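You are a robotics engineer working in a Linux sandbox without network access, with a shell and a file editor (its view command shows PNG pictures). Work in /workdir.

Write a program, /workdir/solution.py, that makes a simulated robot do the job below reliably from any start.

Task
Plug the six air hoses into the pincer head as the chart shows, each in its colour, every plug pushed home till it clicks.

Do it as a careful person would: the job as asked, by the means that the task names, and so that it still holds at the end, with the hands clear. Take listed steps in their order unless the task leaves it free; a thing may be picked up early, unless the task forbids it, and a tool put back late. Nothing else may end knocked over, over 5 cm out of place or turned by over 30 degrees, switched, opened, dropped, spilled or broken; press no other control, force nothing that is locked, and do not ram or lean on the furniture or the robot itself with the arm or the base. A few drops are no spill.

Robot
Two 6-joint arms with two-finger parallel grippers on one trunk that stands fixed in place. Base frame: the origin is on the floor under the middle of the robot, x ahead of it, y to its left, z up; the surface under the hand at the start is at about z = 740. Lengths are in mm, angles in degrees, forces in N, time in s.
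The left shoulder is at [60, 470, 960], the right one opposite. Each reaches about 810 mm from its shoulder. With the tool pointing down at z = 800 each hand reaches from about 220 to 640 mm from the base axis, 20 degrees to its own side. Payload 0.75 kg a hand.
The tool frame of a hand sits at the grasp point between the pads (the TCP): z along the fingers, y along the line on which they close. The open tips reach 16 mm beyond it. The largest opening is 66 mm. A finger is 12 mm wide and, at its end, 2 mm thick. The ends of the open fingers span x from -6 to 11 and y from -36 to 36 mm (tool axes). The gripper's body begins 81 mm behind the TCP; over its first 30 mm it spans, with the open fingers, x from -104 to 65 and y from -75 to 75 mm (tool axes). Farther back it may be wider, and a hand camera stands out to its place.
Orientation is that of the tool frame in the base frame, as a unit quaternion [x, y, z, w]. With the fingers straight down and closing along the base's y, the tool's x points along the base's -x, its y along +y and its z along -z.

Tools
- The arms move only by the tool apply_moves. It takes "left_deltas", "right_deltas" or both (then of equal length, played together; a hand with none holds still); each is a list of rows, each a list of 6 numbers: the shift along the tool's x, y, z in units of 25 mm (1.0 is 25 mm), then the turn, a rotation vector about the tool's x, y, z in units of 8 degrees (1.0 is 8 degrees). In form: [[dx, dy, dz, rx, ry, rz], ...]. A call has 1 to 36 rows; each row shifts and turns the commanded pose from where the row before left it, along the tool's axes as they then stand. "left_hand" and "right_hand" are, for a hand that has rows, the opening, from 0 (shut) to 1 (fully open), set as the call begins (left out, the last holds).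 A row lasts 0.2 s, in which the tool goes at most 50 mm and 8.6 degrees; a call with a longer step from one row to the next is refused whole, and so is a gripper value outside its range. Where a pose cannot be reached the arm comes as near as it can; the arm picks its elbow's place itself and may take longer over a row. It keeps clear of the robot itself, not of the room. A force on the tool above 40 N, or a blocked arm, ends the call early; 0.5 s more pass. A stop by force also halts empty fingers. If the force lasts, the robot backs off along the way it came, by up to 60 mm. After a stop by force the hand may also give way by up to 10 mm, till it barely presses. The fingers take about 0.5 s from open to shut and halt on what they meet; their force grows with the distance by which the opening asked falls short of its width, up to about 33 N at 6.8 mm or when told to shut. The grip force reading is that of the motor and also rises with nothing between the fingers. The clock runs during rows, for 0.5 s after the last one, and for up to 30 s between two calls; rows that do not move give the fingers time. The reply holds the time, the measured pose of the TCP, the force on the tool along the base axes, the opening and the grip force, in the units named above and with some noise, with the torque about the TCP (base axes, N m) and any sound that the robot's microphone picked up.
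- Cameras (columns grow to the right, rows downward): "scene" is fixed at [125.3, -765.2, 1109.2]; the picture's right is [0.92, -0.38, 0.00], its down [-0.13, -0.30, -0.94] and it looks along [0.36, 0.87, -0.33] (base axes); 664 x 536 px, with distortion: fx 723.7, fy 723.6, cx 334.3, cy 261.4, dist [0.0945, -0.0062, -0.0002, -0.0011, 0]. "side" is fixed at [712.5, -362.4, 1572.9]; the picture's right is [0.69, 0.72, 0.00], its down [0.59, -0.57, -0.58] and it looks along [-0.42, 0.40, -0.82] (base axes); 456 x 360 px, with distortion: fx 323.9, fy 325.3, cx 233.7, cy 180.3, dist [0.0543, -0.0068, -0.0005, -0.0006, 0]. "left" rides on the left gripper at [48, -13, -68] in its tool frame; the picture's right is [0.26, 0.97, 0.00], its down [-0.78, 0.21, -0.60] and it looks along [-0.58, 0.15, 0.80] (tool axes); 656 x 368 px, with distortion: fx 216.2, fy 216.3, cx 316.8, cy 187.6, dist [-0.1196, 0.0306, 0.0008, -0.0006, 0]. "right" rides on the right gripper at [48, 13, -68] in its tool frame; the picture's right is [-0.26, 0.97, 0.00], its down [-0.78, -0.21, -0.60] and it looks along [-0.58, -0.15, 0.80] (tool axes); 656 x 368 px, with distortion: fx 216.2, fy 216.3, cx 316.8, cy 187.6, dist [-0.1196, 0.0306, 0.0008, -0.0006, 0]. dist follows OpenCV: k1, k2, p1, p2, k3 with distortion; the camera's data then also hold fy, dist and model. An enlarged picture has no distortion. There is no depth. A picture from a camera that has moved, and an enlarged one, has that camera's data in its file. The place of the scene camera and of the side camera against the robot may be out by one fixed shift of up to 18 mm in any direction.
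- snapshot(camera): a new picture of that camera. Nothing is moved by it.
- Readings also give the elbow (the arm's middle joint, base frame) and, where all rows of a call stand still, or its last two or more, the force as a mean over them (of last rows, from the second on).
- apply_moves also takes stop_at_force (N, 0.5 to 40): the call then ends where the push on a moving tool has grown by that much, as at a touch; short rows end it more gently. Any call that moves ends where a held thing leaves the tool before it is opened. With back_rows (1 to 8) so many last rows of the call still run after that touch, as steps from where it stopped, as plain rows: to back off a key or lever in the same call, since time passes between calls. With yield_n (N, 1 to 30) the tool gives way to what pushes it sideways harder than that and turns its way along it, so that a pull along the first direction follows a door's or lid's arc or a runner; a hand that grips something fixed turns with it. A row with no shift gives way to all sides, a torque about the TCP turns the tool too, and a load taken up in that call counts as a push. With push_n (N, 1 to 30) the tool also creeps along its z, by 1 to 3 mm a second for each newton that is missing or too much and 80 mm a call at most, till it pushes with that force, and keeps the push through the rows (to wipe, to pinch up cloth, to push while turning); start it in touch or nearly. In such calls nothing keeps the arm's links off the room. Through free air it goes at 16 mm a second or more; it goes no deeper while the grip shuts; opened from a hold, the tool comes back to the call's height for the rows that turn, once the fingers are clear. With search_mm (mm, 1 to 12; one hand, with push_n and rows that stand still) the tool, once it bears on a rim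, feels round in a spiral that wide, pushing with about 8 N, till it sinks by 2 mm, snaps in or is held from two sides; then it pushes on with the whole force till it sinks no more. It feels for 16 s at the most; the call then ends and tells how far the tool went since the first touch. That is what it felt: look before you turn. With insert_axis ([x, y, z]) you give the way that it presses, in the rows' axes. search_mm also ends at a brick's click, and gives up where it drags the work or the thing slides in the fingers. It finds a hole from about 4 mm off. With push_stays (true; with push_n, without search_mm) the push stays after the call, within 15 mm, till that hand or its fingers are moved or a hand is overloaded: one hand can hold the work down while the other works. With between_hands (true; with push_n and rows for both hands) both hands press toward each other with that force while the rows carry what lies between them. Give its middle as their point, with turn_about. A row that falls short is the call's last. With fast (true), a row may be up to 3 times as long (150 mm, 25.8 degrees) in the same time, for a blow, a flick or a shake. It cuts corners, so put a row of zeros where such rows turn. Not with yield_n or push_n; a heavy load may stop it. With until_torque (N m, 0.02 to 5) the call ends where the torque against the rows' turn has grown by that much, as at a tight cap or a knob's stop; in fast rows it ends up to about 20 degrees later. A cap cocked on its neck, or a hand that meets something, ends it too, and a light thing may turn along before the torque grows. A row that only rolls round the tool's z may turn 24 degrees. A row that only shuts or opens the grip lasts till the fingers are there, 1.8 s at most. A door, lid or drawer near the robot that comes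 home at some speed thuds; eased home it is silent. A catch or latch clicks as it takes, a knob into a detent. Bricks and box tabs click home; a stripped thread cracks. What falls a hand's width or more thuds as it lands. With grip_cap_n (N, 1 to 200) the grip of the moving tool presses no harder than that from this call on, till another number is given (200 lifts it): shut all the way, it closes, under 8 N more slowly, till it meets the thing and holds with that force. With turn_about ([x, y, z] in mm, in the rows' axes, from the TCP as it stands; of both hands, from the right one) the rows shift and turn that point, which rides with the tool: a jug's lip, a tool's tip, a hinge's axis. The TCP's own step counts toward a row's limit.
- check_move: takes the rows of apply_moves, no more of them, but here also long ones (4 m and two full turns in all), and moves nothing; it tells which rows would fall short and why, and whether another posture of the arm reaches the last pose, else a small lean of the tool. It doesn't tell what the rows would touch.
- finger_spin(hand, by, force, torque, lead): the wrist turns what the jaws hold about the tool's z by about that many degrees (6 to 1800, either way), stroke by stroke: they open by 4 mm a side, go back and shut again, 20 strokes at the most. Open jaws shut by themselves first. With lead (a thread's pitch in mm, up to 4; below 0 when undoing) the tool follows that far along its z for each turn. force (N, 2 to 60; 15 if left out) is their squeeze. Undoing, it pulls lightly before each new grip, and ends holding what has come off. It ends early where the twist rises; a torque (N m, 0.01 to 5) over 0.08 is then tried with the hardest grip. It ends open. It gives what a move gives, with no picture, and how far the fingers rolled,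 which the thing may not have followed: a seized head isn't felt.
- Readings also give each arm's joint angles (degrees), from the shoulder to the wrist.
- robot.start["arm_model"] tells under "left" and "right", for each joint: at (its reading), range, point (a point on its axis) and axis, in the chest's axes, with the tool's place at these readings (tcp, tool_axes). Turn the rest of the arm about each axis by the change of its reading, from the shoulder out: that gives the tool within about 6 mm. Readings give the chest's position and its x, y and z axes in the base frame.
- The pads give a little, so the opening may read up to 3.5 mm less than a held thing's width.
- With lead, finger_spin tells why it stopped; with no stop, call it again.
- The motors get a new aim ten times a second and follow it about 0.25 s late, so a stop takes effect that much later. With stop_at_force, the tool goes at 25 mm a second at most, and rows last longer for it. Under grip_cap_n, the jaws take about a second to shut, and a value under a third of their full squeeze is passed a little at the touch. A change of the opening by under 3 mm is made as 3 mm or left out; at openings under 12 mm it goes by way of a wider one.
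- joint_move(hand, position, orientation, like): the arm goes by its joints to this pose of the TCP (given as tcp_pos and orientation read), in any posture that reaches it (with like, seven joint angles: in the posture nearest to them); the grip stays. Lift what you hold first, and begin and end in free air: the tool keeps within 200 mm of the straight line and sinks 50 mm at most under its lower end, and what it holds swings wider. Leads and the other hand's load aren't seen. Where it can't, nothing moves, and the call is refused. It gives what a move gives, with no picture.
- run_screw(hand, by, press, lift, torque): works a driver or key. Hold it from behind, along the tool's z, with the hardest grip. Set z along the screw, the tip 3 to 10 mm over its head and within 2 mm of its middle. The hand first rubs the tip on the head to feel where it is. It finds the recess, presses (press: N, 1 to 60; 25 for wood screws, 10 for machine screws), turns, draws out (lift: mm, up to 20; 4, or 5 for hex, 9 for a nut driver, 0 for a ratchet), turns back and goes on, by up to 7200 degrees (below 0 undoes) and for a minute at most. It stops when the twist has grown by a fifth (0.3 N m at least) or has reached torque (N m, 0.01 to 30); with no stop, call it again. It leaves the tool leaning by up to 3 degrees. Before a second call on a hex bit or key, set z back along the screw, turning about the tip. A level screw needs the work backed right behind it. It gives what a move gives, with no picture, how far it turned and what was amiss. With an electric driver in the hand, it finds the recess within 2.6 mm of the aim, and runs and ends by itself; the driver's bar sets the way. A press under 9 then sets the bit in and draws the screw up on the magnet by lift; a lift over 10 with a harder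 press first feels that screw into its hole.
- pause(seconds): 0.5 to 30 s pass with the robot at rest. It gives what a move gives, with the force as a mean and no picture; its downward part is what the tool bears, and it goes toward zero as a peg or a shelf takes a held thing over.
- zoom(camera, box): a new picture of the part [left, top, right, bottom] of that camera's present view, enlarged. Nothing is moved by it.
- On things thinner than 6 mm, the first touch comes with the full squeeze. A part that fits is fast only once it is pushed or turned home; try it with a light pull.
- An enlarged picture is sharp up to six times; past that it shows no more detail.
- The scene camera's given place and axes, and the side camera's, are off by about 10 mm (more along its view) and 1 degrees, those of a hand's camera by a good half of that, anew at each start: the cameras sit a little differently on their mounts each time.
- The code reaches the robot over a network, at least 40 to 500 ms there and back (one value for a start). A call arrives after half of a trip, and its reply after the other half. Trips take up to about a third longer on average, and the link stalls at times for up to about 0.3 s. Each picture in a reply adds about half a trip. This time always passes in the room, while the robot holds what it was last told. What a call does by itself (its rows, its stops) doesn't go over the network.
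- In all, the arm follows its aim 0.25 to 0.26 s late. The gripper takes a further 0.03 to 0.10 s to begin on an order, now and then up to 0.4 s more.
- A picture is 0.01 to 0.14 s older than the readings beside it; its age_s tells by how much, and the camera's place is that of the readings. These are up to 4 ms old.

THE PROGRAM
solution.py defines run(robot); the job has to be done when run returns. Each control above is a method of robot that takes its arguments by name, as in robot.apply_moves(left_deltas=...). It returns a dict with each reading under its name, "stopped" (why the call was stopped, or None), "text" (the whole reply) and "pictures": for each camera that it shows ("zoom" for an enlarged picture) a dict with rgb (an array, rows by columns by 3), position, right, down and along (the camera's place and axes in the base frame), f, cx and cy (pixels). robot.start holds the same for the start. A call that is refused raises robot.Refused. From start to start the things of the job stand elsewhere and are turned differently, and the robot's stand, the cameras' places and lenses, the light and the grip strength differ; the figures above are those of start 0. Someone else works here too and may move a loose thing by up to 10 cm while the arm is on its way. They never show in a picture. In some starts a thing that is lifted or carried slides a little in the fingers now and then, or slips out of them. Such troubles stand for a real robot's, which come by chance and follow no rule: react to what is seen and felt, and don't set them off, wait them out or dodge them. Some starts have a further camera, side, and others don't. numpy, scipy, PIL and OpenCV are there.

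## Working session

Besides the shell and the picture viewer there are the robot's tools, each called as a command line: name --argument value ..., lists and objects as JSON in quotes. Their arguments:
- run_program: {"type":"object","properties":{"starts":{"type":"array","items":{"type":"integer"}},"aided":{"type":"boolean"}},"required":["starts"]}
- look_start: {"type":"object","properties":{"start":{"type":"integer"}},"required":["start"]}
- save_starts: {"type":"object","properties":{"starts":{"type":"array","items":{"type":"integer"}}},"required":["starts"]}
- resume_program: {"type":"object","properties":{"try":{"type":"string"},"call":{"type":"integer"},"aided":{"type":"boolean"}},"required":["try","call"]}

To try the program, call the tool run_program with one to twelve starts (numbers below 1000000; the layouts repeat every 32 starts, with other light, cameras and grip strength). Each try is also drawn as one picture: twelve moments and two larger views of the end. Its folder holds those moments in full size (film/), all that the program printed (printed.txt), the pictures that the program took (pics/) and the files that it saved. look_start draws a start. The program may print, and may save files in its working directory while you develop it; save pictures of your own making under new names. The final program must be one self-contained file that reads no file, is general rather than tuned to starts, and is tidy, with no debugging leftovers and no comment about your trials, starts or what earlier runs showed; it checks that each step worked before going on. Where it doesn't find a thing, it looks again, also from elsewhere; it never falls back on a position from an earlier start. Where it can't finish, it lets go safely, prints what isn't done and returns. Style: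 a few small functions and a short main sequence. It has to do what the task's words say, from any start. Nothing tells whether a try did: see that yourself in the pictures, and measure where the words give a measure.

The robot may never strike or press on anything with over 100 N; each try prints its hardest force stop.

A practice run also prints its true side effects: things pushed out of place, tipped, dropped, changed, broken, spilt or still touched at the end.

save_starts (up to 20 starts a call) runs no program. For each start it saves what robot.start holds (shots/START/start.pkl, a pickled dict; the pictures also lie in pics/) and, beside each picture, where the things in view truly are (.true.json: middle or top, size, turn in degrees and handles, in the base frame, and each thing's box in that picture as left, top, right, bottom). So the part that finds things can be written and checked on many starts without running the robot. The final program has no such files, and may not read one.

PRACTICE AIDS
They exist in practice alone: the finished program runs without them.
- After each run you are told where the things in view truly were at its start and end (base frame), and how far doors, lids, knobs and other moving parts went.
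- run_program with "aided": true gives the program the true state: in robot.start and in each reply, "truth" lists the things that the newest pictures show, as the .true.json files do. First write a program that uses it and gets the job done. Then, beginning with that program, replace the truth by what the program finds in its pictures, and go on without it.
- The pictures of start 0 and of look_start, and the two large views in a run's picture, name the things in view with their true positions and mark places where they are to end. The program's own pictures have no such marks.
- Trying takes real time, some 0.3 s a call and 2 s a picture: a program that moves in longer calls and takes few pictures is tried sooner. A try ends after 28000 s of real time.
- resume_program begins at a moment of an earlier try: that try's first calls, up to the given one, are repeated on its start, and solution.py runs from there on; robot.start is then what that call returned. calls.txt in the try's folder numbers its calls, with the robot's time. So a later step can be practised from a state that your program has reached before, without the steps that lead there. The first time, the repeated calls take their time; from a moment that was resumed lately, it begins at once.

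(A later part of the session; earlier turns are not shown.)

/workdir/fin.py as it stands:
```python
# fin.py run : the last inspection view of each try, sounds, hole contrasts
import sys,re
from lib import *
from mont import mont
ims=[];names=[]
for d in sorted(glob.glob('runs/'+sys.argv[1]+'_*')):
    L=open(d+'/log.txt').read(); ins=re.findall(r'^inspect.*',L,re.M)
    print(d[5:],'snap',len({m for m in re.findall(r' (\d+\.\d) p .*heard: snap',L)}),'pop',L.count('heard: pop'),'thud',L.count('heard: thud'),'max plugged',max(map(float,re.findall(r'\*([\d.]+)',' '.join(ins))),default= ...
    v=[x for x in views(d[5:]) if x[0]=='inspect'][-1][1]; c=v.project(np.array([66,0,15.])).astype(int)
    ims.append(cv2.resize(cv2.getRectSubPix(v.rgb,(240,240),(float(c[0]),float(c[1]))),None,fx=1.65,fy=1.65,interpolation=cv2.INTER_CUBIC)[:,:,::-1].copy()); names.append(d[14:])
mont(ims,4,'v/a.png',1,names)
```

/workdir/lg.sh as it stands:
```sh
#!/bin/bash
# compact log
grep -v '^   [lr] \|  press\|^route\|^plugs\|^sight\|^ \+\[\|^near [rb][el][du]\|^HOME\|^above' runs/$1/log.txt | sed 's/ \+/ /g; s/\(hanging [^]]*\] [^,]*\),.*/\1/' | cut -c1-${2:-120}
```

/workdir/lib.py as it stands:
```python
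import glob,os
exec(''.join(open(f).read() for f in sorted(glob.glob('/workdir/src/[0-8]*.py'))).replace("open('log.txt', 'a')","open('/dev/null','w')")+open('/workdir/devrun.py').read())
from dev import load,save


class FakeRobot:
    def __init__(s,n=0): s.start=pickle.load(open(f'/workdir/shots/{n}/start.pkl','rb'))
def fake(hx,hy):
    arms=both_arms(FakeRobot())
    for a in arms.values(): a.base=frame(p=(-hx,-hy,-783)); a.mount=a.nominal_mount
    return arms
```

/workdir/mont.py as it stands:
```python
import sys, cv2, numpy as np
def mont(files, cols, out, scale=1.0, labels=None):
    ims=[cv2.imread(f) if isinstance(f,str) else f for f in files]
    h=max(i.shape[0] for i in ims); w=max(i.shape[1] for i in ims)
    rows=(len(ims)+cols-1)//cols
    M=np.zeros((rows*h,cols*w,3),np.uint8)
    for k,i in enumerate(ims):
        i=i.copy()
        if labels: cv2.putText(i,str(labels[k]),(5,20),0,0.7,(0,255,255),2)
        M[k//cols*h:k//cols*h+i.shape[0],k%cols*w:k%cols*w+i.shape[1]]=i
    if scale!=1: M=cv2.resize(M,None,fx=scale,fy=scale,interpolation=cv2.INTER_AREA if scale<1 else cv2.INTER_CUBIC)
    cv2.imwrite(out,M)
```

run_program --starts '[113,105,125,128,100,101,104,107,109,110,114,115]' --aided false

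```text
start 113: the program ran to its end; ended at 2513 s after 1153 calls; force stops 1, the hardest at 46 N; side effects: none; picture: runs/057_start113/film.png
truly, at the start (base frame, mm): blue air hose middle [337.0, 259.0, 743.0]; blue hose plug middle [332.0, 158.0, 747.0], turned 10.0 degrees; blue hose plug middle [375.0, 165.0, 747.0], turned 11.0 degrees; red air hose middle [521.0, 307.0, 743.0]; red hose plug middle [474.0, 218.0, 747.0], turned -15.0 degrees; red hose plug middle [516.0, 206.0, 747.0], turned 164.0 degrees; red air hose middle [644.0, 253.0, 743.0]; red hose plug middle [592.0, 167.0, 747.0], turned -18.0 degrees; red hose plug middle [634.0, 153.0, 747.0], turned 161.0 degrees; red air hose middle [407.0, -363.0, 746.0]; red hose plug middle [357.0, -272.0, 747.0], turned -160.0 degrees; red hose plug middle [393.0, -266.0, 747.0], turned -159.0 degrees; blue air hose middle [468.0, -367.0, 744.0]; blue hose plug middle [456.0, -268.0, 747.0], turned 175.0 degrees; blue hose plug middle [498.0, -270.0, 747.0], turned 176.0 degrees; blue air hose middle [617.0, -369.0, 743.0]
truly, at the end (base frame, mm): blue air hose middle [510.0, -20.0, 843.0]; blue hose plug middle [570.0, 45.0, 798.0], turned 100.0 degrees; blue hose plug middle [430.0, 42.0, 802.0], turned 81.0 degrees; red air hose middle [521.0, 307.0, 743.0]; red hose plug middle [474.0, 218.0, 747.0], turned -15.0 degrees; red hose plug middle [516.0, 206.0, 747.0], turned 164.0 degrees; red air hose middle [490.0, -28.0, 842.0]; red hose plug middle [438.0, 10.0, 791.0], turned 139.0 degrees; red hose plug middle [505.0, 45.0, 791.0], turned 54.0 degrees; red air hose middle [467.0, 7.0, 804.0]; red hose plug middle [505.0, -50.0, 791.0], turned 77.0 degrees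; red hose plug middle [438.0, -30.0, 791.0], turned -21.0 degrees; blue air hose middle [383.0, -315.0, 743.0]; blue hose plug middle [401.0, -217.0, 747.0], turned 141.0 degrees; blue hose plug middle [489.0, -266.0, 747.0], turned -55.0 degrees; blue air hose middle [494.0, -28.0, 833.0]
Trouble: the plug in port LEFT red did not click.
Trouble: the plug did not sit properly in the fingers.
Trouble: the plug is stuck in port 2.
Trouble: the plug in port 1 did not click.
Trouble: the plug in port 1 did not click.
Trouble: the plug in port 1 did not click.
Trouble: stopped in row 4 (left hand): the force on the tool passed its limit at 46 N (the readings are from after the stop).
Trouble: the plug in port 1 did not click.
Trouble: the plug in port 1 did not click.
Trouble: the plug in port 1 did not click.
Trouble: the plug in port 1 did not click.
Not done: the hose from port 1 to LEFT blue.
Not done: the hose from port 4 to RIGHT red.
Not done: the hose from port 6 to RIGHT blue.

start 105: the program ran to its end; ended at 1734 s after 778 calls; force stops 0; side effects: none; picture: runs/057_start105/film.png
truly, at the start (base frame, mm): blue air hose middle [350.0, 261.0, 743.0]; blue hose plug middle [364.0, 160.0, 747.0], turned 21.0 degrees; blue hose plug middle [406.0, 176.0, 747.0], turned 22.0 degrees; red air hose middle [468.0, 237.0, 743.0]; red hose plug middle [447.0, 138.0, 747.0], turned 1.0 degrees; red hose plug middle [491.0, 138.0, 747.0], turned -180.0 degrees; red air hose middle [628.0, 237.0, 743.0]; red hose plug middle [551.0, 172.0, 747.0], turned -37.0 degrees; red hose plug middle [585.0, 146.0, 747.0], turned 142.0 degrees; red air hose middle [404.0, -395.0, 743.0]; red hose plug middle [350.0, -310.0, 747.0], turned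 -159.0 degrees; red hose plug middle [391.0, -294.0, 747.0], turned -169.0 degrees; blue air hose middle [464.0, -343.0, 743.0]; blue hose plug middle [465.0, -242.0, 747.0], turned -11.0 degrees; blue hose plug middle [508.0, -252.0, 747.0], turned -13.0 degrees; blue air hose middle [542.0, -406.0, 743.0]
truly, at the end (base frame, mm): blue air hose middle [509.0, -97.0, 881.0]; blue hose plug middle [570.0, -50.0, 791.0], turned 101.0 degrees; blue hose plug middle [438.0, -110.0, 791.0], turned 143.0 degrees; red air hose middle [495.0, -102.0, 880.0]; red hose plug middle [505.0, -145.0, 791.0], turned 110.0 degrees; red hose plug middle [438.0, -70.0, 791.0], turned 162.0 degrees; red air hose middle [447.0, -87.0, 814.0]; red hose plug middle [505.0, -50.0, 791.0], turned 75.0 degrees; red hose plug middle [438.0, -30.0, 792.0], turned 111.0 degrees; red air hose middle [486.0, 18.0, 885.0]; red hose plug middle [505.0, 45.0, 791.0], turned 81.0 degrees; red hose plug middle [438.0, 10.0, 791.0], turned -9.0 degrees; blue air hose middle [509.0, -107.0, 866.0]; blue hose plug middle [570.0, -145.0, 791.0], turned 71.0 degrees; blue hose plug middle [438.0, -150.0, 791.0], turned -165.0 degrees; blue air hose middle [511.0, 51.0, 884.0]

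start 125: the program ran to its end; ended at 1817 s after 775 calls; force stops 0; side effects: none; picture: runs/057_start125/film.png
truly, at the start (base frame, mm): blue air hose middle [333.0, 392.0, 743.0]; blue hose plug middle [330.0, 290.0, 747.0], turned 11.0 degrees; blue hose plug middle [373.0, 299.0, 747.0], turned 12.0 degrees; red air hose middle [524.0, 369.0, 743.0]; red hose plug middle [469.0, 285.0, 747.0], turned -20.0 degrees; red hose plug middle [510.0, 269.0, 747.0], turned 159.0 degrees; red air hose middle [646.0, 379.0, 743.0]; red hose plug middle [640.0, 278.0, 747.0], turned 10.0 degrees; red hose plug middle [684.0, 286.0, 747.0], turned -171.0 degrees; red air hose middle [340.0, -259.0, 743.0]; red hose plug middle [350.0, -158.0, 747.0], turned 160.0 degrees; red hose plug middle [392.0, -172.0, 747.0], turned 161.0 degrees; blue air hose middle [457.0, -309.0, 743.0]; blue hose plug middle [439.0, -210.0, 747.0], turned 167.0 degrees; blue hose plug middle [483.0, -212.0, 747.0], turned -2.0 degrees; blue air hose middle [590.0, -314.0, 743.0]
truly, at the end (base frame, mm): blue air hose middle [511.0, -50.0, 885.0]; blue hose plug middle [570.0, -45.0, 791.0], turned 103.0 degrees; blue hose plug middle [438.0, -50.0, 791.0], turned 179.0 degrees; red air hose middle [491.0, 84.0, 863.0]; red hose plug middle [505.0, 145.0, 791.0], turned 112.0 degrees; red hose plug middle [438.0, 110.0, 791.0], turned 78.0 degrees; red air hose middle [471.0, -16.0, 884.0]; red hose plug middle [505.0, -45.0, 791.0], turned 79.0 degrees; red hose plug middle [438.0, 30.0, 791.0], turned 180.0 degrees; red air hose middle [488.0, 81.0, 884.0]; red hose plug middle [505.0, 50.0, 792.0], turned 68.0 degrees; red hose plug middle [438.0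, 70.0, 791.0], turned 37.0 degrees; blue air hose middle [513.0, 130.0, 880.0]; blue hose plug middle [570.0, 144.0, 791.0], turned 73.0 degrees; blue hose plug middle [438.0, 150.0, 791.0], turned -49.0 degrees; blue air hose middle [503.0, 41.0, 879.0]

start 128: the program ran to its end; ended at 1712 s after 751 calls; force stops 0; side effects: none; picture: runs/057_start128/film.png
truly, at the start (base frame, mm): blue air hose middle [282.0, 370.0, 743.0]; blue hose plug middle [268.0, 269.0, 747.0], turned 5.0 degrees; blue hose plug middle [312.0, 273.0, 747.0], turned 6.0 degrees; red air hose middle [422.0, 379.0, 743.0]; red hose plug middle [384.0, 285.0, 747.0], turned -9.0 degrees; red hose plug middle [427.0, 278.0, 747.0], turned 170.0 degrees; red air hose middle [524.0, 373.0, 743.0]; red hose plug middle [534.0, 273.0, 747.0], turned 19.0 degrees; red hose plug middle [576.0, 287.0, 747.0], turned -162.0 degrees; red air hose middle [289.0, -278.0, 744.0]; red hose plug middle [231.0, -197.0, 747.0], turned 24.0 degrees; red hose plug middle [269.0, -177.0, 747.0], turned -123.0 degrees; blue air hose middle [322.0, -270.0, 744.0]; blue hose plug middle [333.0, -170.0, 747.0], turned -19.0 degrees; blue hose plug middle [376.0, -183.0, 747.0], turned -20.0 degrees; blue air hose middle [503.0, -278.0, 743.0]
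truly, at the end (base frame, mm): blue air hose middle [408.0, 25.0, 884.0]; blue hose plug middle [470.0, 50.0, 791.0], turned 104.0 degrees; blue hose plug middle [338.0, -10.0, 791.0], turned -172.0 degrees; red air hose middle [388.0, -7.0, 882.0]; red hose plug middle [405.0, -45.0, 791.0], turned 100.0 degrees; red hose plug middle [338.0, 30.0, 791.0], turned 175.0 degrees; red air hose middle [388.0, 23.0, 871.0]; red hose plug middle [405.0, 50.0, 791.0], turned 103.0 degrees; red hose plug middle [338.0, 70.0, 791.0], turned 98.0 degrees; red air hose middle [380.0, 130.0, 888.0]; red hose plug middle [405.0, 145.0, 791.0], turned 77.0 degrees; red hose plug middle [338.0, 110.0, 791.0], turned 23.0 degrees; blue air hose middle [401.0, -14.0, 874.0]; blue hose plug middle [470.0, -45.0, 791.0], turned 91.0 degrees; blue hose plug middle [338.0, -50.0, 791.0], turned 165.0 degrees; blue air hose middle [411.0, 134.0, 880.0]

start 100: the program ran to its end; ended at 1667 s after 743 calls; force stops 0; side effects: none; picture: runs/057_start100/film.png
truly, at the start (base frame, mm): blue air hose middle [332.0, 282.0, 744.0]; blue hose plug middle [267.0, 204.0, 747.0], turned -29.0 degrees; blue hose plug middle [305.0, 184.0, 747.0], turned -28.0 degrees; red air hose middle [352.0, 370.0, 743.0]; red hose plug middle [386.0, 275.0, 747.0], turned 33.0 degrees; red hose plug middle [423.0, 298.0, 747.0], turned -148.0 degrees; red air hose middle [525.0, 390.0, 743.0]; red hose plug middle [500.0, 292.0, 747.0], turned -1.0 degrees; red hose plug middle [544.0, 291.0, 747.0], turned 178.0 degrees; red air hose middle [308.0, -181.0, 743.0]; red hose plug middle [254.0, -95.0, 747.0], turned -162.0 degrees; red hose plug middle [295.0, -80.0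, 747.0], turned -161.0 degrees; blue air hose middle [450.0, -248.0, 743.0]; blue hose plug middle [431.0, -148.0, 747.0], turned 168.0 degrees; blue hose plug middle [475.0, -150.0, 747.0], turned -1.0 degrees; blue air hose middle [520.0, -295.0, 743.0]
truly, at the end (base frame, mm): blue air hose middle [458.0, -41.0, 884.0]; blue hose plug middle [388.0, -50.0, 791.0], turned -8.0 degrees; blue hose plug middle [520.0, -45.0, 791.0], turned -50.0 degrees; red air hose middle [431.0, 21.0, 872.0]; red hose plug middle [455.0, 50.0, 791.0], turned 105.0 degrees; red hose plug middle [388.0, 70.0, 791.0], turned 100.0 degrees; red air hose middle [432.0, -7.0, 884.0]; red hose plug middle [455.0, -44.0, 791.0], turned 103.0 degrees; red hose plug middle [388.0, 30.0, 791.0], turned 175.0 degrees; red air hose middle [430.0, 129.0, 887.0]; red hose plug middle [455.0, 144.0, 791.0], turned 74.0 degrees; red hose plug middle [388.0, 110.0, 791.0], turned 20.0 degrees; blue air hose middle [464.0, 136.0, 881.0]; blue hose plug middle [520.0, 144.0, 791.0], turned 64.0 degrees; blue hose plug middle [388.0, 150.0, 791.0], turned -56.0 degrees; blue air hose middle [425.0, 53.0, 823.0]

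start 101: the program ran to its end; ended at 2274 s after 888 calls; force stops 2, the hardest at 40 N; side effects: none; picture: runs/057_start101/film.png
truly, at the start (base frame, mm): blue air hose middle [450.0, 422.0, 745.0]; blue hose plug middle [389.0, 339.0, 747.0], turned -30.0 degrees; blue hose plug middle [432.0, 322.0, 747.0], turned -22.0 degrees; red air hose middle [401.0, 354.0, 743.0]; red hose plug middle [372.0, 257.0, 747.0], turned 162.0 degrees; red hose plug middle [416.0, 254.0, 747.0], turned 1.0 degrees; red air hose middle [550.0, 383.0, 743.0]; red hose plug middle [530.0, 284.0, 747.0], turned 2.0 degrees; red hose plug middle [574.0, 285.0, 747.0], turned -179.0 degrees; red air hose middle [356.0, -249.0, 743.0]; red hose plug middle [342.0, -149.0, 747.0], turned 174.0 degrees; red hose plug middle [386.0, -152.0, 747.0], turned 175.0 degrees; blue air hose middle [494.0, -263.0, 743.0]; blue hose plug middle [485.0, -162.0, 747.0], turned 162.0 degrees; blue hose plug middle [529.0, -168.0, 747.0], turned -7.0 degrees; blue air hose middle [630.0, -259.0, 743.0]
truly, at the end (base frame, mm): blue air hose middle [511.0, -47.0, 885.0]; blue hose plug middle [570.0, -44.0, 791.0], turned 103.0 degrees; blue hose plug middle [438.0, -50.0, 791.0], turned 178.0 degrees; red air hose middle [478.0, 13.0, 864.0]; red hose plug middle [505.0, 50.0, 791.0], turned 83.0 degrees; red hose plug middle [438.0, 70.0, 791.0], turned 98.0 degrees; red air hose middle [485.0, -5.0, 883.0]; red hose plug middle [505.0, -45.0, 791.0], turned 101.0 degrees; red hose plug middle [438.0, 30.0, 791.0], turned 176.0 degrees; red air hose middle [454.0, 185.0, 824.0]; red hose plug middle [505.0, 145.0, 792.0], turned 89.0 degrees; red hose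 plug middle [438.0, 110.0, 792.0], turned 31.0 degrees; blue air hose middle [486.0, 70.0, 844.0]; blue hose plug middle [570.0, 50.0, 791.0], turned 80.0 degrees; blue hose plug middle [438.0, -10.0, 791.0], turned 84.0 degrees; blue air hose middle [501.0, 113.0, 798.0]
Trouble: stopped in row 6 (right hand): the held thing left the tool.
Trouble: stopped in row 4 (right hand): the held thing left the tool.
Trouble: stopped in row 10 (left hand): the force on the tool passed its limit at 40 N (the readings are from after the stop).
Trouble: stopped in row 8 (left hand): the force on the tool passed its limit at 40 N (the readings are from after the stop).
Trouble: the plug did not sit properly in the fingers.

start 104: the program ran to its end; ended at 1695 s after 720 calls; force stops 0; side effects: none; picture: runs/057_start104/film.png
truly, at the start (base frame, mm): blue air hose middle [312.0, 242.0, 743.0]; blue hose plug middle [267.0, 151.0, 747.0], turned -13.0 degrees; blue hose plug middle [310.0, 140.0, 747.0], turned -13.0 degrees; red air hose middle [461.0, 306.0, 743.0]; red hose plug middle [403.0, 223.0, 747.0], turned -22.0 degrees; red hose plug middle [444.0, 206.0, 747.0], turned 157.0 degrees; red air hose middle [634.0, 308.0, 743.0]; red hose plug middle [573.0, 228.0, 747.0], turned -24.0 degrees; red hose plug middle [612.0, 209.0, 747.0], turned 155.0 degrees; red air hose middle [275.0, -347.0, 743.0]; red hose plug middle [316.0, -255.0, 747.0], turned 141.0 degrees; red hose plug middle [352.0, -281.0, 747.0], turned 143.0 degrees; blue air hose middle [383.0, -296.0, 743.0]; blue hose plug middle [385.0, -195.0, 747.0], turned 162.0 degrees; blue hose plug middle [427.0, -207.0, 747.0], turned -16.0 degrees; blue air hose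 middle [651.0, -296.0, 743.0]
truly, at the end (base frame, mm): blue air hose middle [466.0, -57.0, 872.0]; blue hose plug middle [520.0, 0.0, 791.0], turned 102.0 degrees; blue hose plug middle [388.0, -60.0, 791.0], turned 120.0 degrees; red air hose middle [431.0, -72.0, 880.0]; red hose plug middle [455.0, -95.0, 791.0], turned 93.0 degrees; red hose plug middle [388.0, -20.0, 791.0], turned 176.0 degrees; red air hose middle [439.0, 27.0, 854.0]; red hose plug middle [455.0, 95.0, 791.0], turned 121.0 degrees; red hose plug middle [388.0, 60.0, 791.0], turned 39.0 degrees; red air hose middle [435.0, 25.0, 886.0]; red hose plug middle [455.0, 0.0, 791.0], turned 73.0 degrees; red hose plug middle [388.0, 20.0, 791.0], turned 22.0 degrees; blue air hose middle [458.0, 106.0, 884.0]; blue hose plug middle [520.0, 95.0, 791.0], turned 68.0 degrees; blue hose plug middle [388.0, 100.0, 791.0], turned 26.0 degrees; blue air hose middle [458.0, -52.0, 862.0]

start 107: the program ran to its end; ended at 1597 s after 742 calls; force stops 0; side effects: none; picture: runs/057_start107/film.png
truly, at the start (base frame, mm): blue air hose middle [358.0, 268.0, 745.0]; blue hose plug middle [313.0, 175.0, 747.0], turned -14.0 degrees; blue hose plug middle [355.0, 169.0, 747.0], turned -14.0 degrees; red air hose middle [416.0, 267.0, 744.0]; red hose plug middle [408.0, 170.0, 747.0], turned 8.0 degrees; red hose plug middle [452.0, 169.0, 747.0], turned 10.0 degrees; red air hose middle [563.0, 280.0, 743.0]; red hose plug middle [527.0, 186.0, 747.0], turned -8.0 degrees; red hose plug middle [570.0, 179.0, 747.0], turned 171.0 degrees; red air hose middle [323.0, -391.0, 743.0]; red hose plug middle [292.0, -294.0, 747.0], turned -177.0 degrees; red hose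 plug middle [336.0, -290.0, 747.0], turned -176.0 degrees; blue air hose middle [411.0, -343.0, 743.0]; blue hose plug middle [384.0, -246.0, 747.0], turned 173.0 degrees; blue hose plug middle [427.0, -244.0, 747.0], turned 4.0 degrees; blue air hose middle [512.0, -402.0, 743.0]
truly, at the end (base frame, mm): blue air hose middle [459.0, -181.0, 838.0]; blue hose plug middle [520.0, -145.0, 791.0], turned 100.0 degrees; blue hose plug middle [388.0, -150.0, 791.0], turned -120.0 degrees; red air hose middle [439.0, -91.0, 881.0]; red hose plug middle [388.0, -70.0, 791.0], turned -44.0 degrees; red hose plug middle [455.0, -145.0, 791.0], turned -41.0 degrees; red air hose middle [427.0, -65.0, 881.0]; red hose plug middle [455.0, -50.0, 791.0], turned 103.0 degrees; red hose plug middle [388.0, -30.0, 791.0], turned 91.0 degrees; red air hose middle [435.0, 16.0, 885.0]; red hose plug middle [455.0, 45.0, 791.0], turned 81.0 degrees; red hose plug middle [388.0, 10.0, 791.0], turned -12.0 degrees; blue air hose middle [463.0, 54.0, 883.0]; blue hose plug middle [520.0, 45.0, 791.0], turned 66.0 degrees; blue hose plug middle [388.0, 50.0, 791.0], turned 8.0 degrees; blue air hose middle [452.0, -77.0, 882.0]

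start 109: the program ran to its end; ended at 1634 s after 710 calls; force stops 0; side effects: none; picture: runs/057_start109/film.png
truly, at the start (base frame, mm): blue air hose middle [252.0, 329.0, 743.0]; blue hose plug middle [261.0, 227.0, 747.0], turned 18.0 degrees; blue hose plug middle [303.0, 241.0, 747.0], turned 19.0 degrees; red air hose middle [465.0, 308.0, 745.0]; red hose plug middle [392.0, 237.0, 747.0], turned -52.0 degrees; red hose plug middle [432.0, 212.0, 747.0], turned -15.0 degrees; red air hose middle [447.0, 312.0, 744.0]; red hose plug middle [498.0, 224.0, 747.0], turned -62.0 degrees; red hose plug middle [529.0, 257.0, 747.0], turned -99.0 degrees; red air hose middle [365.0, -336.0, 744.0]; red hose plug middle [304.0, -254.0, 747.0], turned 24.0 degrees; red hose plug middle [343.0, -238.0, 747.0], turned -116.0 degrees; blue air hose middle [400.0, -324.0, 744.0]; blue hose plug middle [404.0, -224.0, 747.0], turned -13.0 degrees; blue hose plug middle [446.0, -234.0, 747.0], turned -16.0 degrees; blue air hose middle [547.0, -346.0, 743.0]
truly, at the end (base frame, mm): blue air hose middle [461.0, -103.0, 885.0]; blue hose plug middle [520.0, -95.0, 791.0], turned 115.0 degrees; blue hose plug middle [388.0, -100.0, 791.0], turned 165.0 degrees; red air hose middle [434.0, -52.0, 884.0]; red hose plug middle [455.0, -95.0, 791.0], turned 95.0 degrees; red hose plug middle [388.0, -20.0, 791.0], turned -178.0 degrees; red air hose middle [426.0, -39.0, 861.0]; red hose plug middle [455.0, 0.0, 791.0], turned 109.0 degrees; red hose plug middle [388.0, 20.0, 791.0], turned 91.0 degrees; red air hose middle [436.0, 68.0, 886.0]; red hose plug middle [455.0, 95.0, 791.0], turned 78.0 degrees; red hose plug middle [388.0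, 60.0, 791.0], turned -5.0 degrees; blue air hose middle [462.0, 100.0, 884.0]; blue hose plug middle [520.0, 94.0, 791.0], turned 62.0 degrees; blue hose plug middle [388.0, 100.0, 791.0], turned 13.0 degrees; blue air hose middle [454.0, -10.0, 879.0]

start 110: the program ran to its end; ended at 1728 s after 736 calls; force stops 0; side effects: none; picture: runs/057_start110/film.png
truly, at the start (base frame, mm): blue air hose middle [353.0, 342.0, 743.0]; blue hose plug middle [313.0, 248.0, 747.0], turned -10.0 degrees; blue hose plug middle [356.0, 240.0, 747.0], turned -10.0 degrees; red air hose middle [441.0, 288.0, 743.0]; red hose plug middle [421.0, 189.0, 747.0], turned 2.0 degrees; red hose plug middle [465.0, 190.0, 747.0], turned -179.0 degrees; red air hose middle [566.0, 345.0, 743.0]; red hose plug middle [547.0, 246.0, 747.0], turned 2.0 degrees; red hose plug middle [590.0, 247.0, 747.0], turned -179.0 degrees; red air hose middle [345.0, -243.0, 743.0]; red hose plug middle [270.0, -178.0, 747.0], turned -145.0 degrees; red hose plug middle [304.0, -149.0, 747.0], turned -148.0 degrees; blue air hose middle [418.0, -299.0, 746.0]; blue hose plug middle [409.0, -200.0, 747.0], turned -169.0 degrees; blue hose plug middle [445.0, -210.0, 747.0], turned 171.0 degrees; blue air hose middle [531.0, -357.0, 743.0]
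truly, at the end (base frame, mm): blue air hose middle [457.0, -103.0, 886.0]; blue hose plug middle [520.0, -95.0, 791.0], turned 94.0 degrees; blue hose plug middle [388.0, -100.0, 791.0], turned 157.0 degrees; red air hose middle [436.0, -52.0, 883.0]; red hose plug middle [455.0, -95.0, 791.0], turned 111.0 degrees; red hose plug middle [388.0, -20.0, 791.0], turned 176.0 degrees; red air hose middle [423.0, -14.0, 883.0]; red hose plug middle [455.0, 0.0, 791.0], turned 105.0 degrees; red hose plug middle [388.0, 20.0, 791.0], turned 90.0 degrees; red air hose middle [434.0, 71.0, 887.0]; red hose plug middle [455.0, 94.0, 791.0], turned 76.0 degrees; red hose plug middle [388.0, 60.0, 791.0], turned 1.0 degrees; blue air hose middle [459.0, -30.0, 882.0]; blue hose plug middle [388.0, -60.0, 791.0], turned -86.0 degrees; blue hose plug middle [520.0, 0.0, 791.0], turned -118.0 degrees; blue air hose middle [461.0, 103.0, 884.0]

start 114: the program ran to its end; ended at 1767 s after 733 calls; force stops 0; side effects: none; picture: runs/057_start114/film.png
truly, at the start (base frame, mm): blue air hose middle [259.0, 260.0, 743.0]; blue hose plug middle [255.0, 158.0, 747.0], turned 11.0 degrees; blue hose plug middle [298.0, 166.0, 747.0], turned 11.0 degrees; red air hose middle [397.0, 313.0, 743.0]; red hose plug middle [417.0, 214.0, 747.0], turned 25.0 degrees; red hose plug middle [457.0, 232.0, 747.0], turned -156.0 degrees; red air hose middle [683.0, 300.0, 743.0]; red hose plug middle [623.0, 219.0, 747.0], turned -23.0 degrees; red hose plug middle [663.0, 201.0, 747.0], turned 156.0 degrees; red air hose middle [248.0, -240.0, 743.0]; red hose plug middle [253.0, -139.0, 747.0], turned 160.0 degrees; red hose plug middle [296.0, -150.0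, 747.0], turned 164.0 degrees; blue air hose middle [386.0, -333.0, 743.0]; blue hose plug middle [378.0, -232.0, 747.0], turned 161.0 degrees; blue hose plug middle [422.0, -239.0, 747.0], turned -8.0 degrees; blue air hose middle [600.0, -312.0, 743.0]
truly, at the end (base frame, mm): blue air hose middle [448.0, 40.0, 840.0]; blue hose plug middle [520.0, 95.0, 791.0], turned 92.0 degrees; blue hose plug middle [388.0, 100.0, 792.0], turned 68.0 degrees; red air hose middle [438.0, -54.0, 882.0]; red hose plug middle [455.0, -95.0, 791.0], turned 116.0 degrees; red hose plug middle [388.0, -20.0, 791.0], turned 168.0 degrees; red air hose middle [410.0, -30.0, 822.0]; red hose plug middle [455.0, 0.0, 791.0], turned 4.0 degrees; red hose plug middle [388.0, 20.0, 791.0], turned 84.0 degrees; red air hose middle [439.0, 68.0, 884.0]; red hose plug middle [455.0, 94.0, 791.0], turned 62.0 degrees; red hose plug middle [388.0, 60.0, 791.0], turned 9.0 degrees; blue air hose middle [448.0, -46.0, 852.0]; blue hose plug middle [520.0, -95.0, 791.0], turned 77.0 degrees; blue hose plug middle [388.0, -100.0, 791.0], turned 133.0 degrees; blue air hose middle [455.0, -11.0, 878.0]

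start 115: the program ran to its end; ended at 1800 s after 759 calls; force stops 0; side effects: none; picture: runs/057_start115/film.png
truly, at the start (base frame, mm): blue air hose middle [351.0, 334.0, 744.0]; blue hose plug middle [298.0, 249.0, 747.0], turned 159.0 degrees; blue hose plug middle [331.0, 235.0, 747.0], turned 162.0 degrees; red air hose middle [394.0, 299.0, 744.0]; red hose plug middle [430.0, 206.0, 747.0], turned 33.0 degrees; red hose plug middle [468.0, 228.0, 747.0], turned 35.0 degrees; red air hose middle [626.0, 287.0, 743.0]; red hose plug middle [573.0, 202.0, 747.0], turned -19.0 degrees; red hose plug middle [614.0, 187.0, 747.0], turned 160.0 degrees; red air hose middle [360.0, -339.0, 743.0]; red hose plug middle [333.0, -241.0, 747.0], turned -179.0 degrees; red hose plug middle [377.0, -239.0, 747.0], turned -178.0 degrees; blue air hose middle [469.0, -351.0, 743.0]; blue hose plug middle [423.0, -262.0, 747.0], turned -176.0 degrees; blue hose plug middle [466.0, -250.0, 747.0], turned 15.0 degrees; blue air hose middle [552.0, -295.0, 743.0]
truly, at the end (base frame, mm): blue air hose middle [455.0, 59.0, 869.0]; blue hose plug middle [520.0, 95.0, 791.0], turned 76.0 degrees; blue hose plug middle [388.0, 100.0, 791.0], turned 160.0 degrees; red air hose middle [428.0, -67.0, 883.0]; red hose plug middle [455.0, -95.0, 791.0], turned 85.0 degrees; red hose plug middle [388.0, -20.0, 791.0], turned 166.0 degrees; red air hose middle [425.0, -37.0, 852.0]; red hose plug middle [455.0, 0.0, 791.0], turned -11.0 degrees; red hose plug middle [388.0, 20.0, 791.0], turned 97.0 degrees; red air hose middle [439.0, 69.0, 885.0]; red hose plug middle [455.0, 95.0, 791.0], turned 72.0 degrees; red hose plug middle [388.0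, 60.0, 791.0], turned -3.0 degrees; blue air hose middle [448.0, 4.0, 869.0]; blue hose plug middle [520.0, 0.0, 791.0], turned 77.0 degrees; blue hose plug middle [388.0, -60.0, 791.0], turned 87.0 degrees; blue air hose middle [450.0, -52.0, 862.0]
```

```bash
cd /workdir; python3 fin.py 057
```

```text
057_start100 snap 12 pop 0 thud 0 max plugged 1.1 SNAG 0 PECK 0 MISS 0 stands 0.94
057_start101 snap 12 pop 0 thud 1 max plugged 1.1 SNAG 3 PECK 0 MISS 0 stands 1.07
057_start104 snap 12 pop 0 thud 0 max plugged 1.1 SNAG 0 PECK 0 MISS 0 stands 0.93
057_start105 snap 12 pop 0 thud 0 max plugged 1.2 SNAG 1 PECK 0 MISS 0 stands 0.98
057_start107 snap 12 pop 0 thud 0 max plugged 1.1 SNAG 0 PECK 0 MISS 0 stands 1.01
057_start109 snap 12 pop 0 thud 0 max plugged 1.0 SNAG 0 PECK 0 MISS 0 stands 0.97
057_start110 snap 12 pop 0 thud 0 max plugged 1.1 SNAG 0 PECK 0 MISS 0 stands 0.97
057_start113 snap 7 pop 1 thud 0 max plugged 1.1 SNAG 0 PECK 0 MISS 0 stands 1.21
057_start114 snap 12 pop 0 thud 0 max plugged 1.1 SNAG 0 PECK 0 MISS 0 stands 1.06
057_start115 snap 12 pop 0 thud 0 max plugged 1.2 SNAG 0 PECK 0 MISS 0 stands 1.03
057_start125 snap 12 pop 0 thud 0 max plugged 1.0 SNAG 0 PECK 0 MISS 0 stands 0.92
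057_start128 snap 12 pop 0 thud 0 max plugged 1.0 SNAG 0 PECK 0 MISS 0 stands 0.99
```

View /workdir/v/a.png

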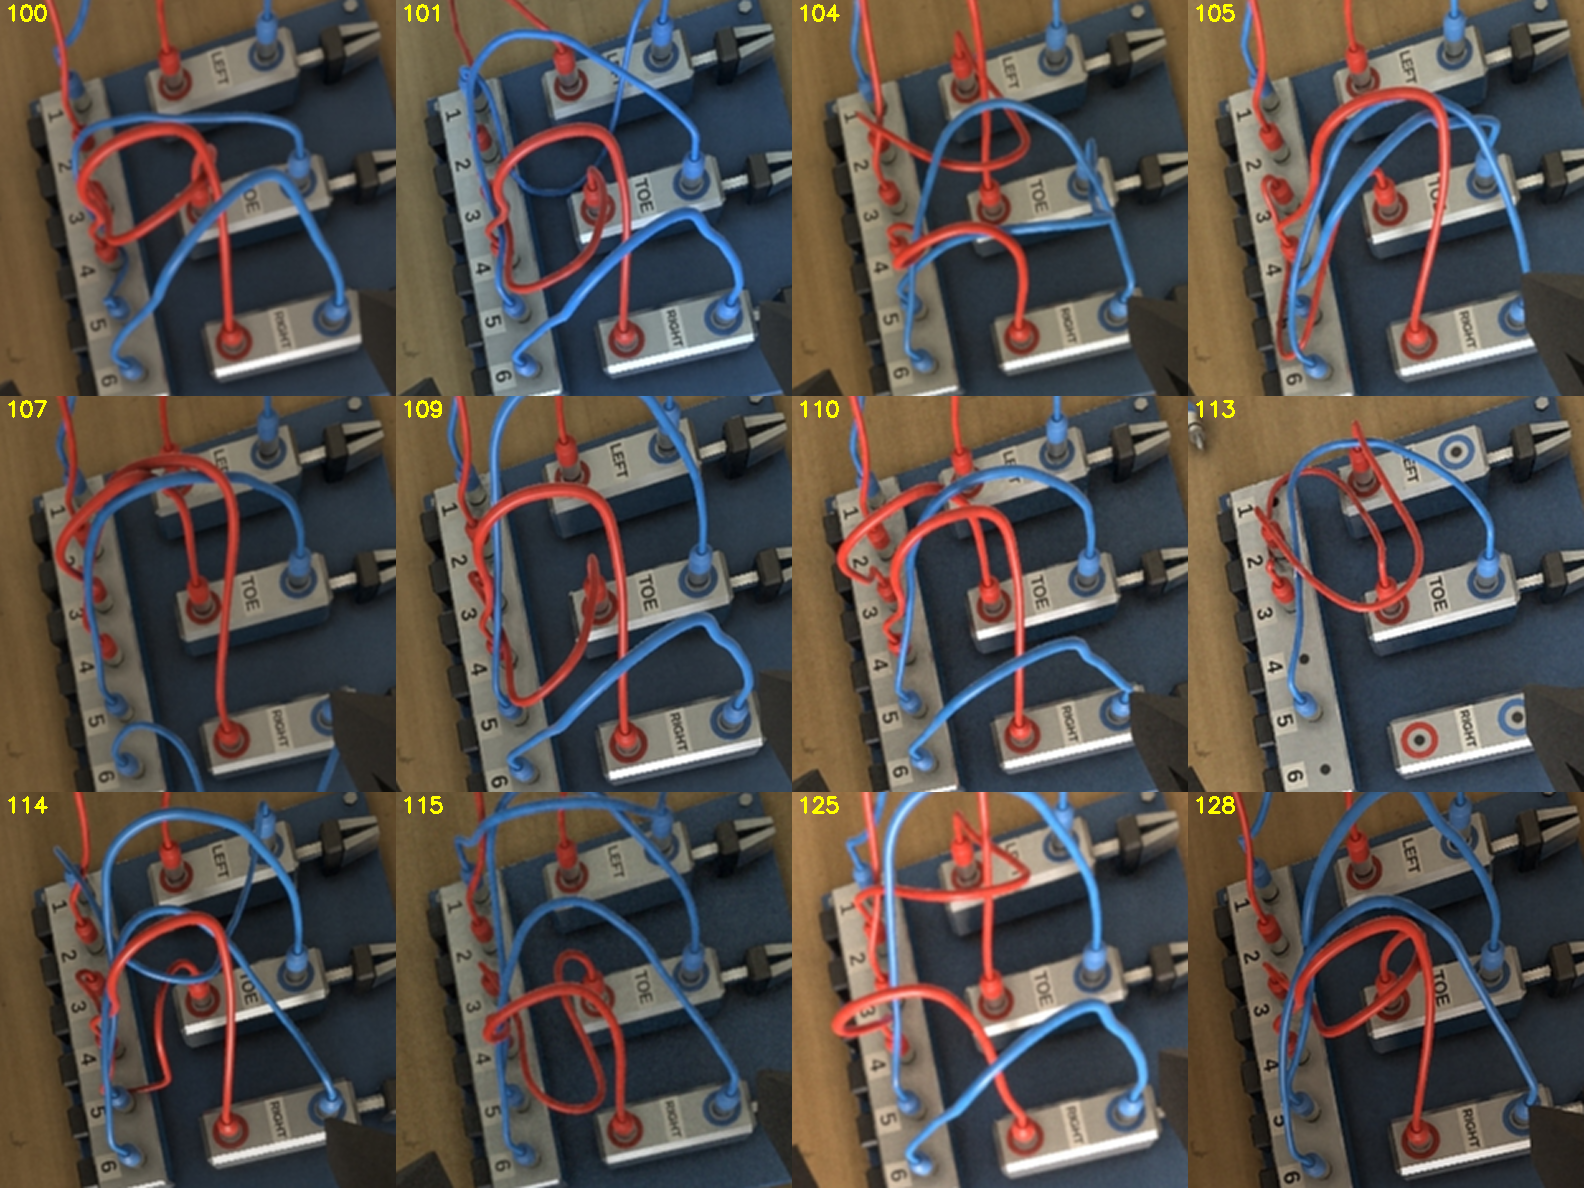

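```bash
cd /workdir && ./lg.sh 057_start113 130 | sed -n 1,140p
```

```text
cal left 13 [435.3 -49. 782.7] [ 0.6 -7. 0.3 0.1 0.1 0.4 0. 0.1 -0.2 -0.8 1.5 -0.4 -4.2 -2.3 3.3 -0.2 0.1 0.2] res 0.11 1.99
cal right 15 [430.6 -44.1 786.7] [ 5.1 -12. -3.9 0.3 0.7 -0. -0.2 -0.6 -0.4 2.6 2. -0.1 2.5 0.8 -2.6 0.1 0.3 0.2] res 0.09 0.87
HOSE ('3', 'TOE red') 184.5
near right red[ -81. -223. -36.2]h109p0s0.52 (42, 0)
shut [ 8.1 -0. 16.9] [7.4 0. 6.7]
hanging [-88.4 50.1 215. ] [red[-82.5 88.4 218.9]h-86p-78s0.45
shut [ 9.9 -0. 14.2] [ 7.4 -0. 6.7]
PORT TOE red right 80 4 268.5
held [ 8.9 0. 16.3] tip [24.9 0.1 30. ] ang 40.6 0.1 [0.39, 0.41, 0.42]
started [-0.1 0.1 -7.1]
stands 0.56
PORT 3 left -80 7 299.4
held [ 8.4 0.4 13. ] tip [24.4 0.6 26.6] ang 40.4 0.5 [0.37, 0.39, 0.39]
started [ 0. 1.3 -6.4]
stands 1.21
PORT 3 left -80 7 340.3
contact [-0.8 -1.8 -1.8]
PORT TOE red right 80 7 371.6
contact [ 0.8 1.7 -0.9]
inspect 1.8 1.6 *0.7 2.1 2.1 2.2 1.6 *0.8 2.4 1.1 2.2 2.1
inspect 1.0 2.4 *0.7 2.8 2.9 2.8 1.4 *0.8 2.7 2.7 2.6 2.6
HOSE ('5', 'TOE blue') 424.1
near right blue[ 187.2 -218.5 -36.2]h72p0s0.60 (42, 0)
shut [ 7.3 -0. 16.3] [7.4 0. 6.8]
hanging [-88.4 50.1 215. ] [blue[-92.8 84.5 225. ]h-15p-87s0.47
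shut [10. -0. 13.6] [ 7.5 -0. 6.6]
PORT TOE blue right 80 13 512.4
held [ 7.9 -0.3 17. ] tip [24.6 -0.2 29.8] ang 37.4 0.4 [0.43, 0.44, 0.44]
started [ 0.6 0.9 -7.5]
stands 0.61
PORT 5 left -30 30 540.5
held [13.3 -0.7 14.5] tip [29.1 -1.5 28.3] ang 41.1 -2.2 [0.33, 0.33, 0.33]
started [-1.5 0.5 -6.6]
stands 1.04
PORT 5 right 90 4 586.6
contact [ 0.7 0.9 -1.7]
PORT TOE blue right 80 17 613.6
contact [ 0.8 1.3 -1.1]
inspect 1.9 1.8 *0.7 2.0 *0.8 2.4 1.7 *0.8 2.5 1.8 *1.1 2.2
inspect 1.1 2.5 *0.7 2.4 *0.7 2.7 1.4 *0.8 2.6 2.5 *0.8 1.7
HOSE ('2', 'LEFT red') 660.0
near left red[155. 216.4 -36.2]h-108p1s0.51 (42, 16)
shut [ 5.7 0. 19.1] [ 7.4 -0. 6.7]
hanging [-88.4 50.1 215. ] [red[-94. 23.7 224.2]h-32p-87s0.55
shut [ 8.7 0. 13.2] [7.5 0. 6.7]
PORT LEFT red left -80 4 745.7
held [ 5.5 0.1 19.6] tip [21.7 0.2 33. ] ang 39.7 0.2 [0.45, 0.47, 0.47]
started [-0.3 0.9 -6.7]
stands 0.78
PORT 2 right -10 28 774.7
held [11.3 -0.2 15.8] tip [27.2 0.2 29.6] ang 41.0 1.1 [0.46, 0.46, 0.46]
started [-0.4 -0. -6.5]
stands 0.74
PORT 2 left -80 14 816.5
contact [-0.4 -0.9 -2. ]
PORT LEFT red left -80 6 850.3
contact [ 0.4 -0.7 -2. ]
PORT LEFT red left -80 6 888.7
shut [ 8. 0. 13.8] [7.4 0. 6.7]
PORT LEFT red left -80 6 917.1
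TROUBLE the plug in port LEFT red did not click 945.6
PORT LEFT red left -80 6 947.6
held [11.7 -0.3 12.8] tip [32.2 0.1 17.6] ang 13.1 1.1 [0.22, 0.36, 0.36]
TROUBLE the plug did not sit properly in the fingers 971.5
PORT 2 left -90 6 985.9
shut [ 8.7 -0. 14.4] [7.4 0. 6.7]
TROUBLE the plug is stuck in port 2 1021.9
PORT 2 left -90 6 1026.9
shut [ 9.9 -0. 13. ] [ 7.4 -0. 6.7]
hanging [-88.4 50.1 215. ] [red[-95.6 13.8 226.8]h7p-56s0.53
shut [ 8.1 0. 13. ] [7. 0. 7.1]
PORT LEFT red left -80 4 1120.2
held [ 8.6 -0. 12. ] tip [26.3 0. 23.3] ang 32.7 0.1 [0.44, 0.44, 0.44]
started [ 0.8 -1.7 -7.9]
stands 0.93
PORT 2 right -10 30 1153.8
held [ 8.4 -0.4 14.1] tip [23. 0.3 29.2] ang 46.0 1.9 [0.33, 0.35, 0.41]
started [ 0. 0.4 -6.9]
stands 0.38
PORT 2 left -80 14 1194.9
contact [ 0.8 -1.1 -0.5]
PORT LEFT red left -80 6 1226.6
contact [ 1.2 -1.3 0. ]
inspect 1.4 *0.6 *0.8 1.4 *0.9 2.3 *1.0 *1.0 1.1 2.2 *1.1 2.2
inspect 1.6 *0.8 *0.7 2.5 *0.8 2.5 *0.7 *0.8 2.7 2.7 *0.8 2.3
HOSE ('1', 'LEFT blue') 1272.9
near left blue[-106.4 207.1 -36.2]h-78p2s0.52 (42, 0)
shut [ 6.4 0. 16.4] [ 7.4 -0. 6.7]
hanging [-88.4 50.1 215. ] [blue[-93. 25.8 213.5]h-42p-87s0.64
shut [ 9.4 0. 13.5] [7.4 0. 6.7]
PORT LEFT blue left -80 13 1357.2
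held [ 7. 0.3 17.4] tip [22.2 0.4 31.9] ang 43.6 0.1 [0.43, 0.44, 0.44]
started [-0.2 0.4 -6.5]
stands 1.05
PORT 1 right 10 40 1392.3
held [10.3 -0.2 14.7] tip [25.7 0.2 28.9] ang 42.8 1.1 [0.47, 0.48, 0.48]
started [-0.8 -0.2 -7.6]
stands 0.45
PORT 1 left -80 9 1440.2
contact [ 1.1 -1. -1.5]
PORT 1 left -80 9 1480.9
shut [ 9.4 -0. 14. ] [ 7.4 -0. 6.7]
PORT 1 left -80 9 1517.1
TROUBLE the plug in port 1 did not click 1549.7
PORT 1 left -80 9 1551.8
held [11.9 -0.5 14.5] tip [31.3 -0.2 22.5] ang 22.4 0.9 [0.23, 0.37, 0.37]
started [-0. -1.2 -6.7]
stands 0.96
PORT 1 left -80 9 1601.4
contact [ 1.3 -1.1 -1.4]
PORT 1 left -80 9 1640.9
shut [ 7.9 0. 14.5] [ 7.4 -0. 6.7]
PORT 1 left -80 9 1673.2
TROUBLE the plug in port 1 did not click 1701.8
PORT 1 left -80 9 1703.8
held [ 8.4 -0.1 14.6] tip [27.1 0.2 24.2] ang 27.3 0.9 [0.34, 0.36, 0.36]
started [ 0.8 -1.8 -7.2]
stands 1.01
PORT 1 left -80 9 1746.5
contact [ 1.2 -0.8 -1.1]
PORT 1 left -80 9 1786.6
shut [ 8.3 -0. 14.1] [ 7.4 -0. 6.7]
PORT 1 left -80 9 1822.5
TROUBLE the plug in port 1 did not click 1852.8
PORT 1 left -80 9 1854.8
held [10.8 -0.3 14.1] tip [30.6 -0.2 21.2] ang 19.7 0.3 [0.26, 0.42, 0.42]
started [ 0.2 -1.4 -8. ]
stands 0.97
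PORT 1 left -80 9 1900.0
contact [-0.1 -0.9 -1.2]
TROUBLE stopped in row 4 (left hand): the force on the tool passed its limit at 46 N (the readings are from after the stop); the c
PORT 1 left -80 9 1937.6
contact [ 2.4 -0.4 -0.6]
PORT 1 left -80 9 1976.3
shut [ 9. -0. 13.8] [7.4 0. 6.7]
PORT 1 left -80 9 2008.7
TROUBLE the plug in port 1 did not click 2043.1
PORT 1 left -80 9 2045.2
held [10.7 -0.6 14.4] tip [30.1 -0.3 22.4] ang 22.4 0.8 [0.23, 0.37, 0.37]
started [ 0.2 -1.3 -6.5]
```

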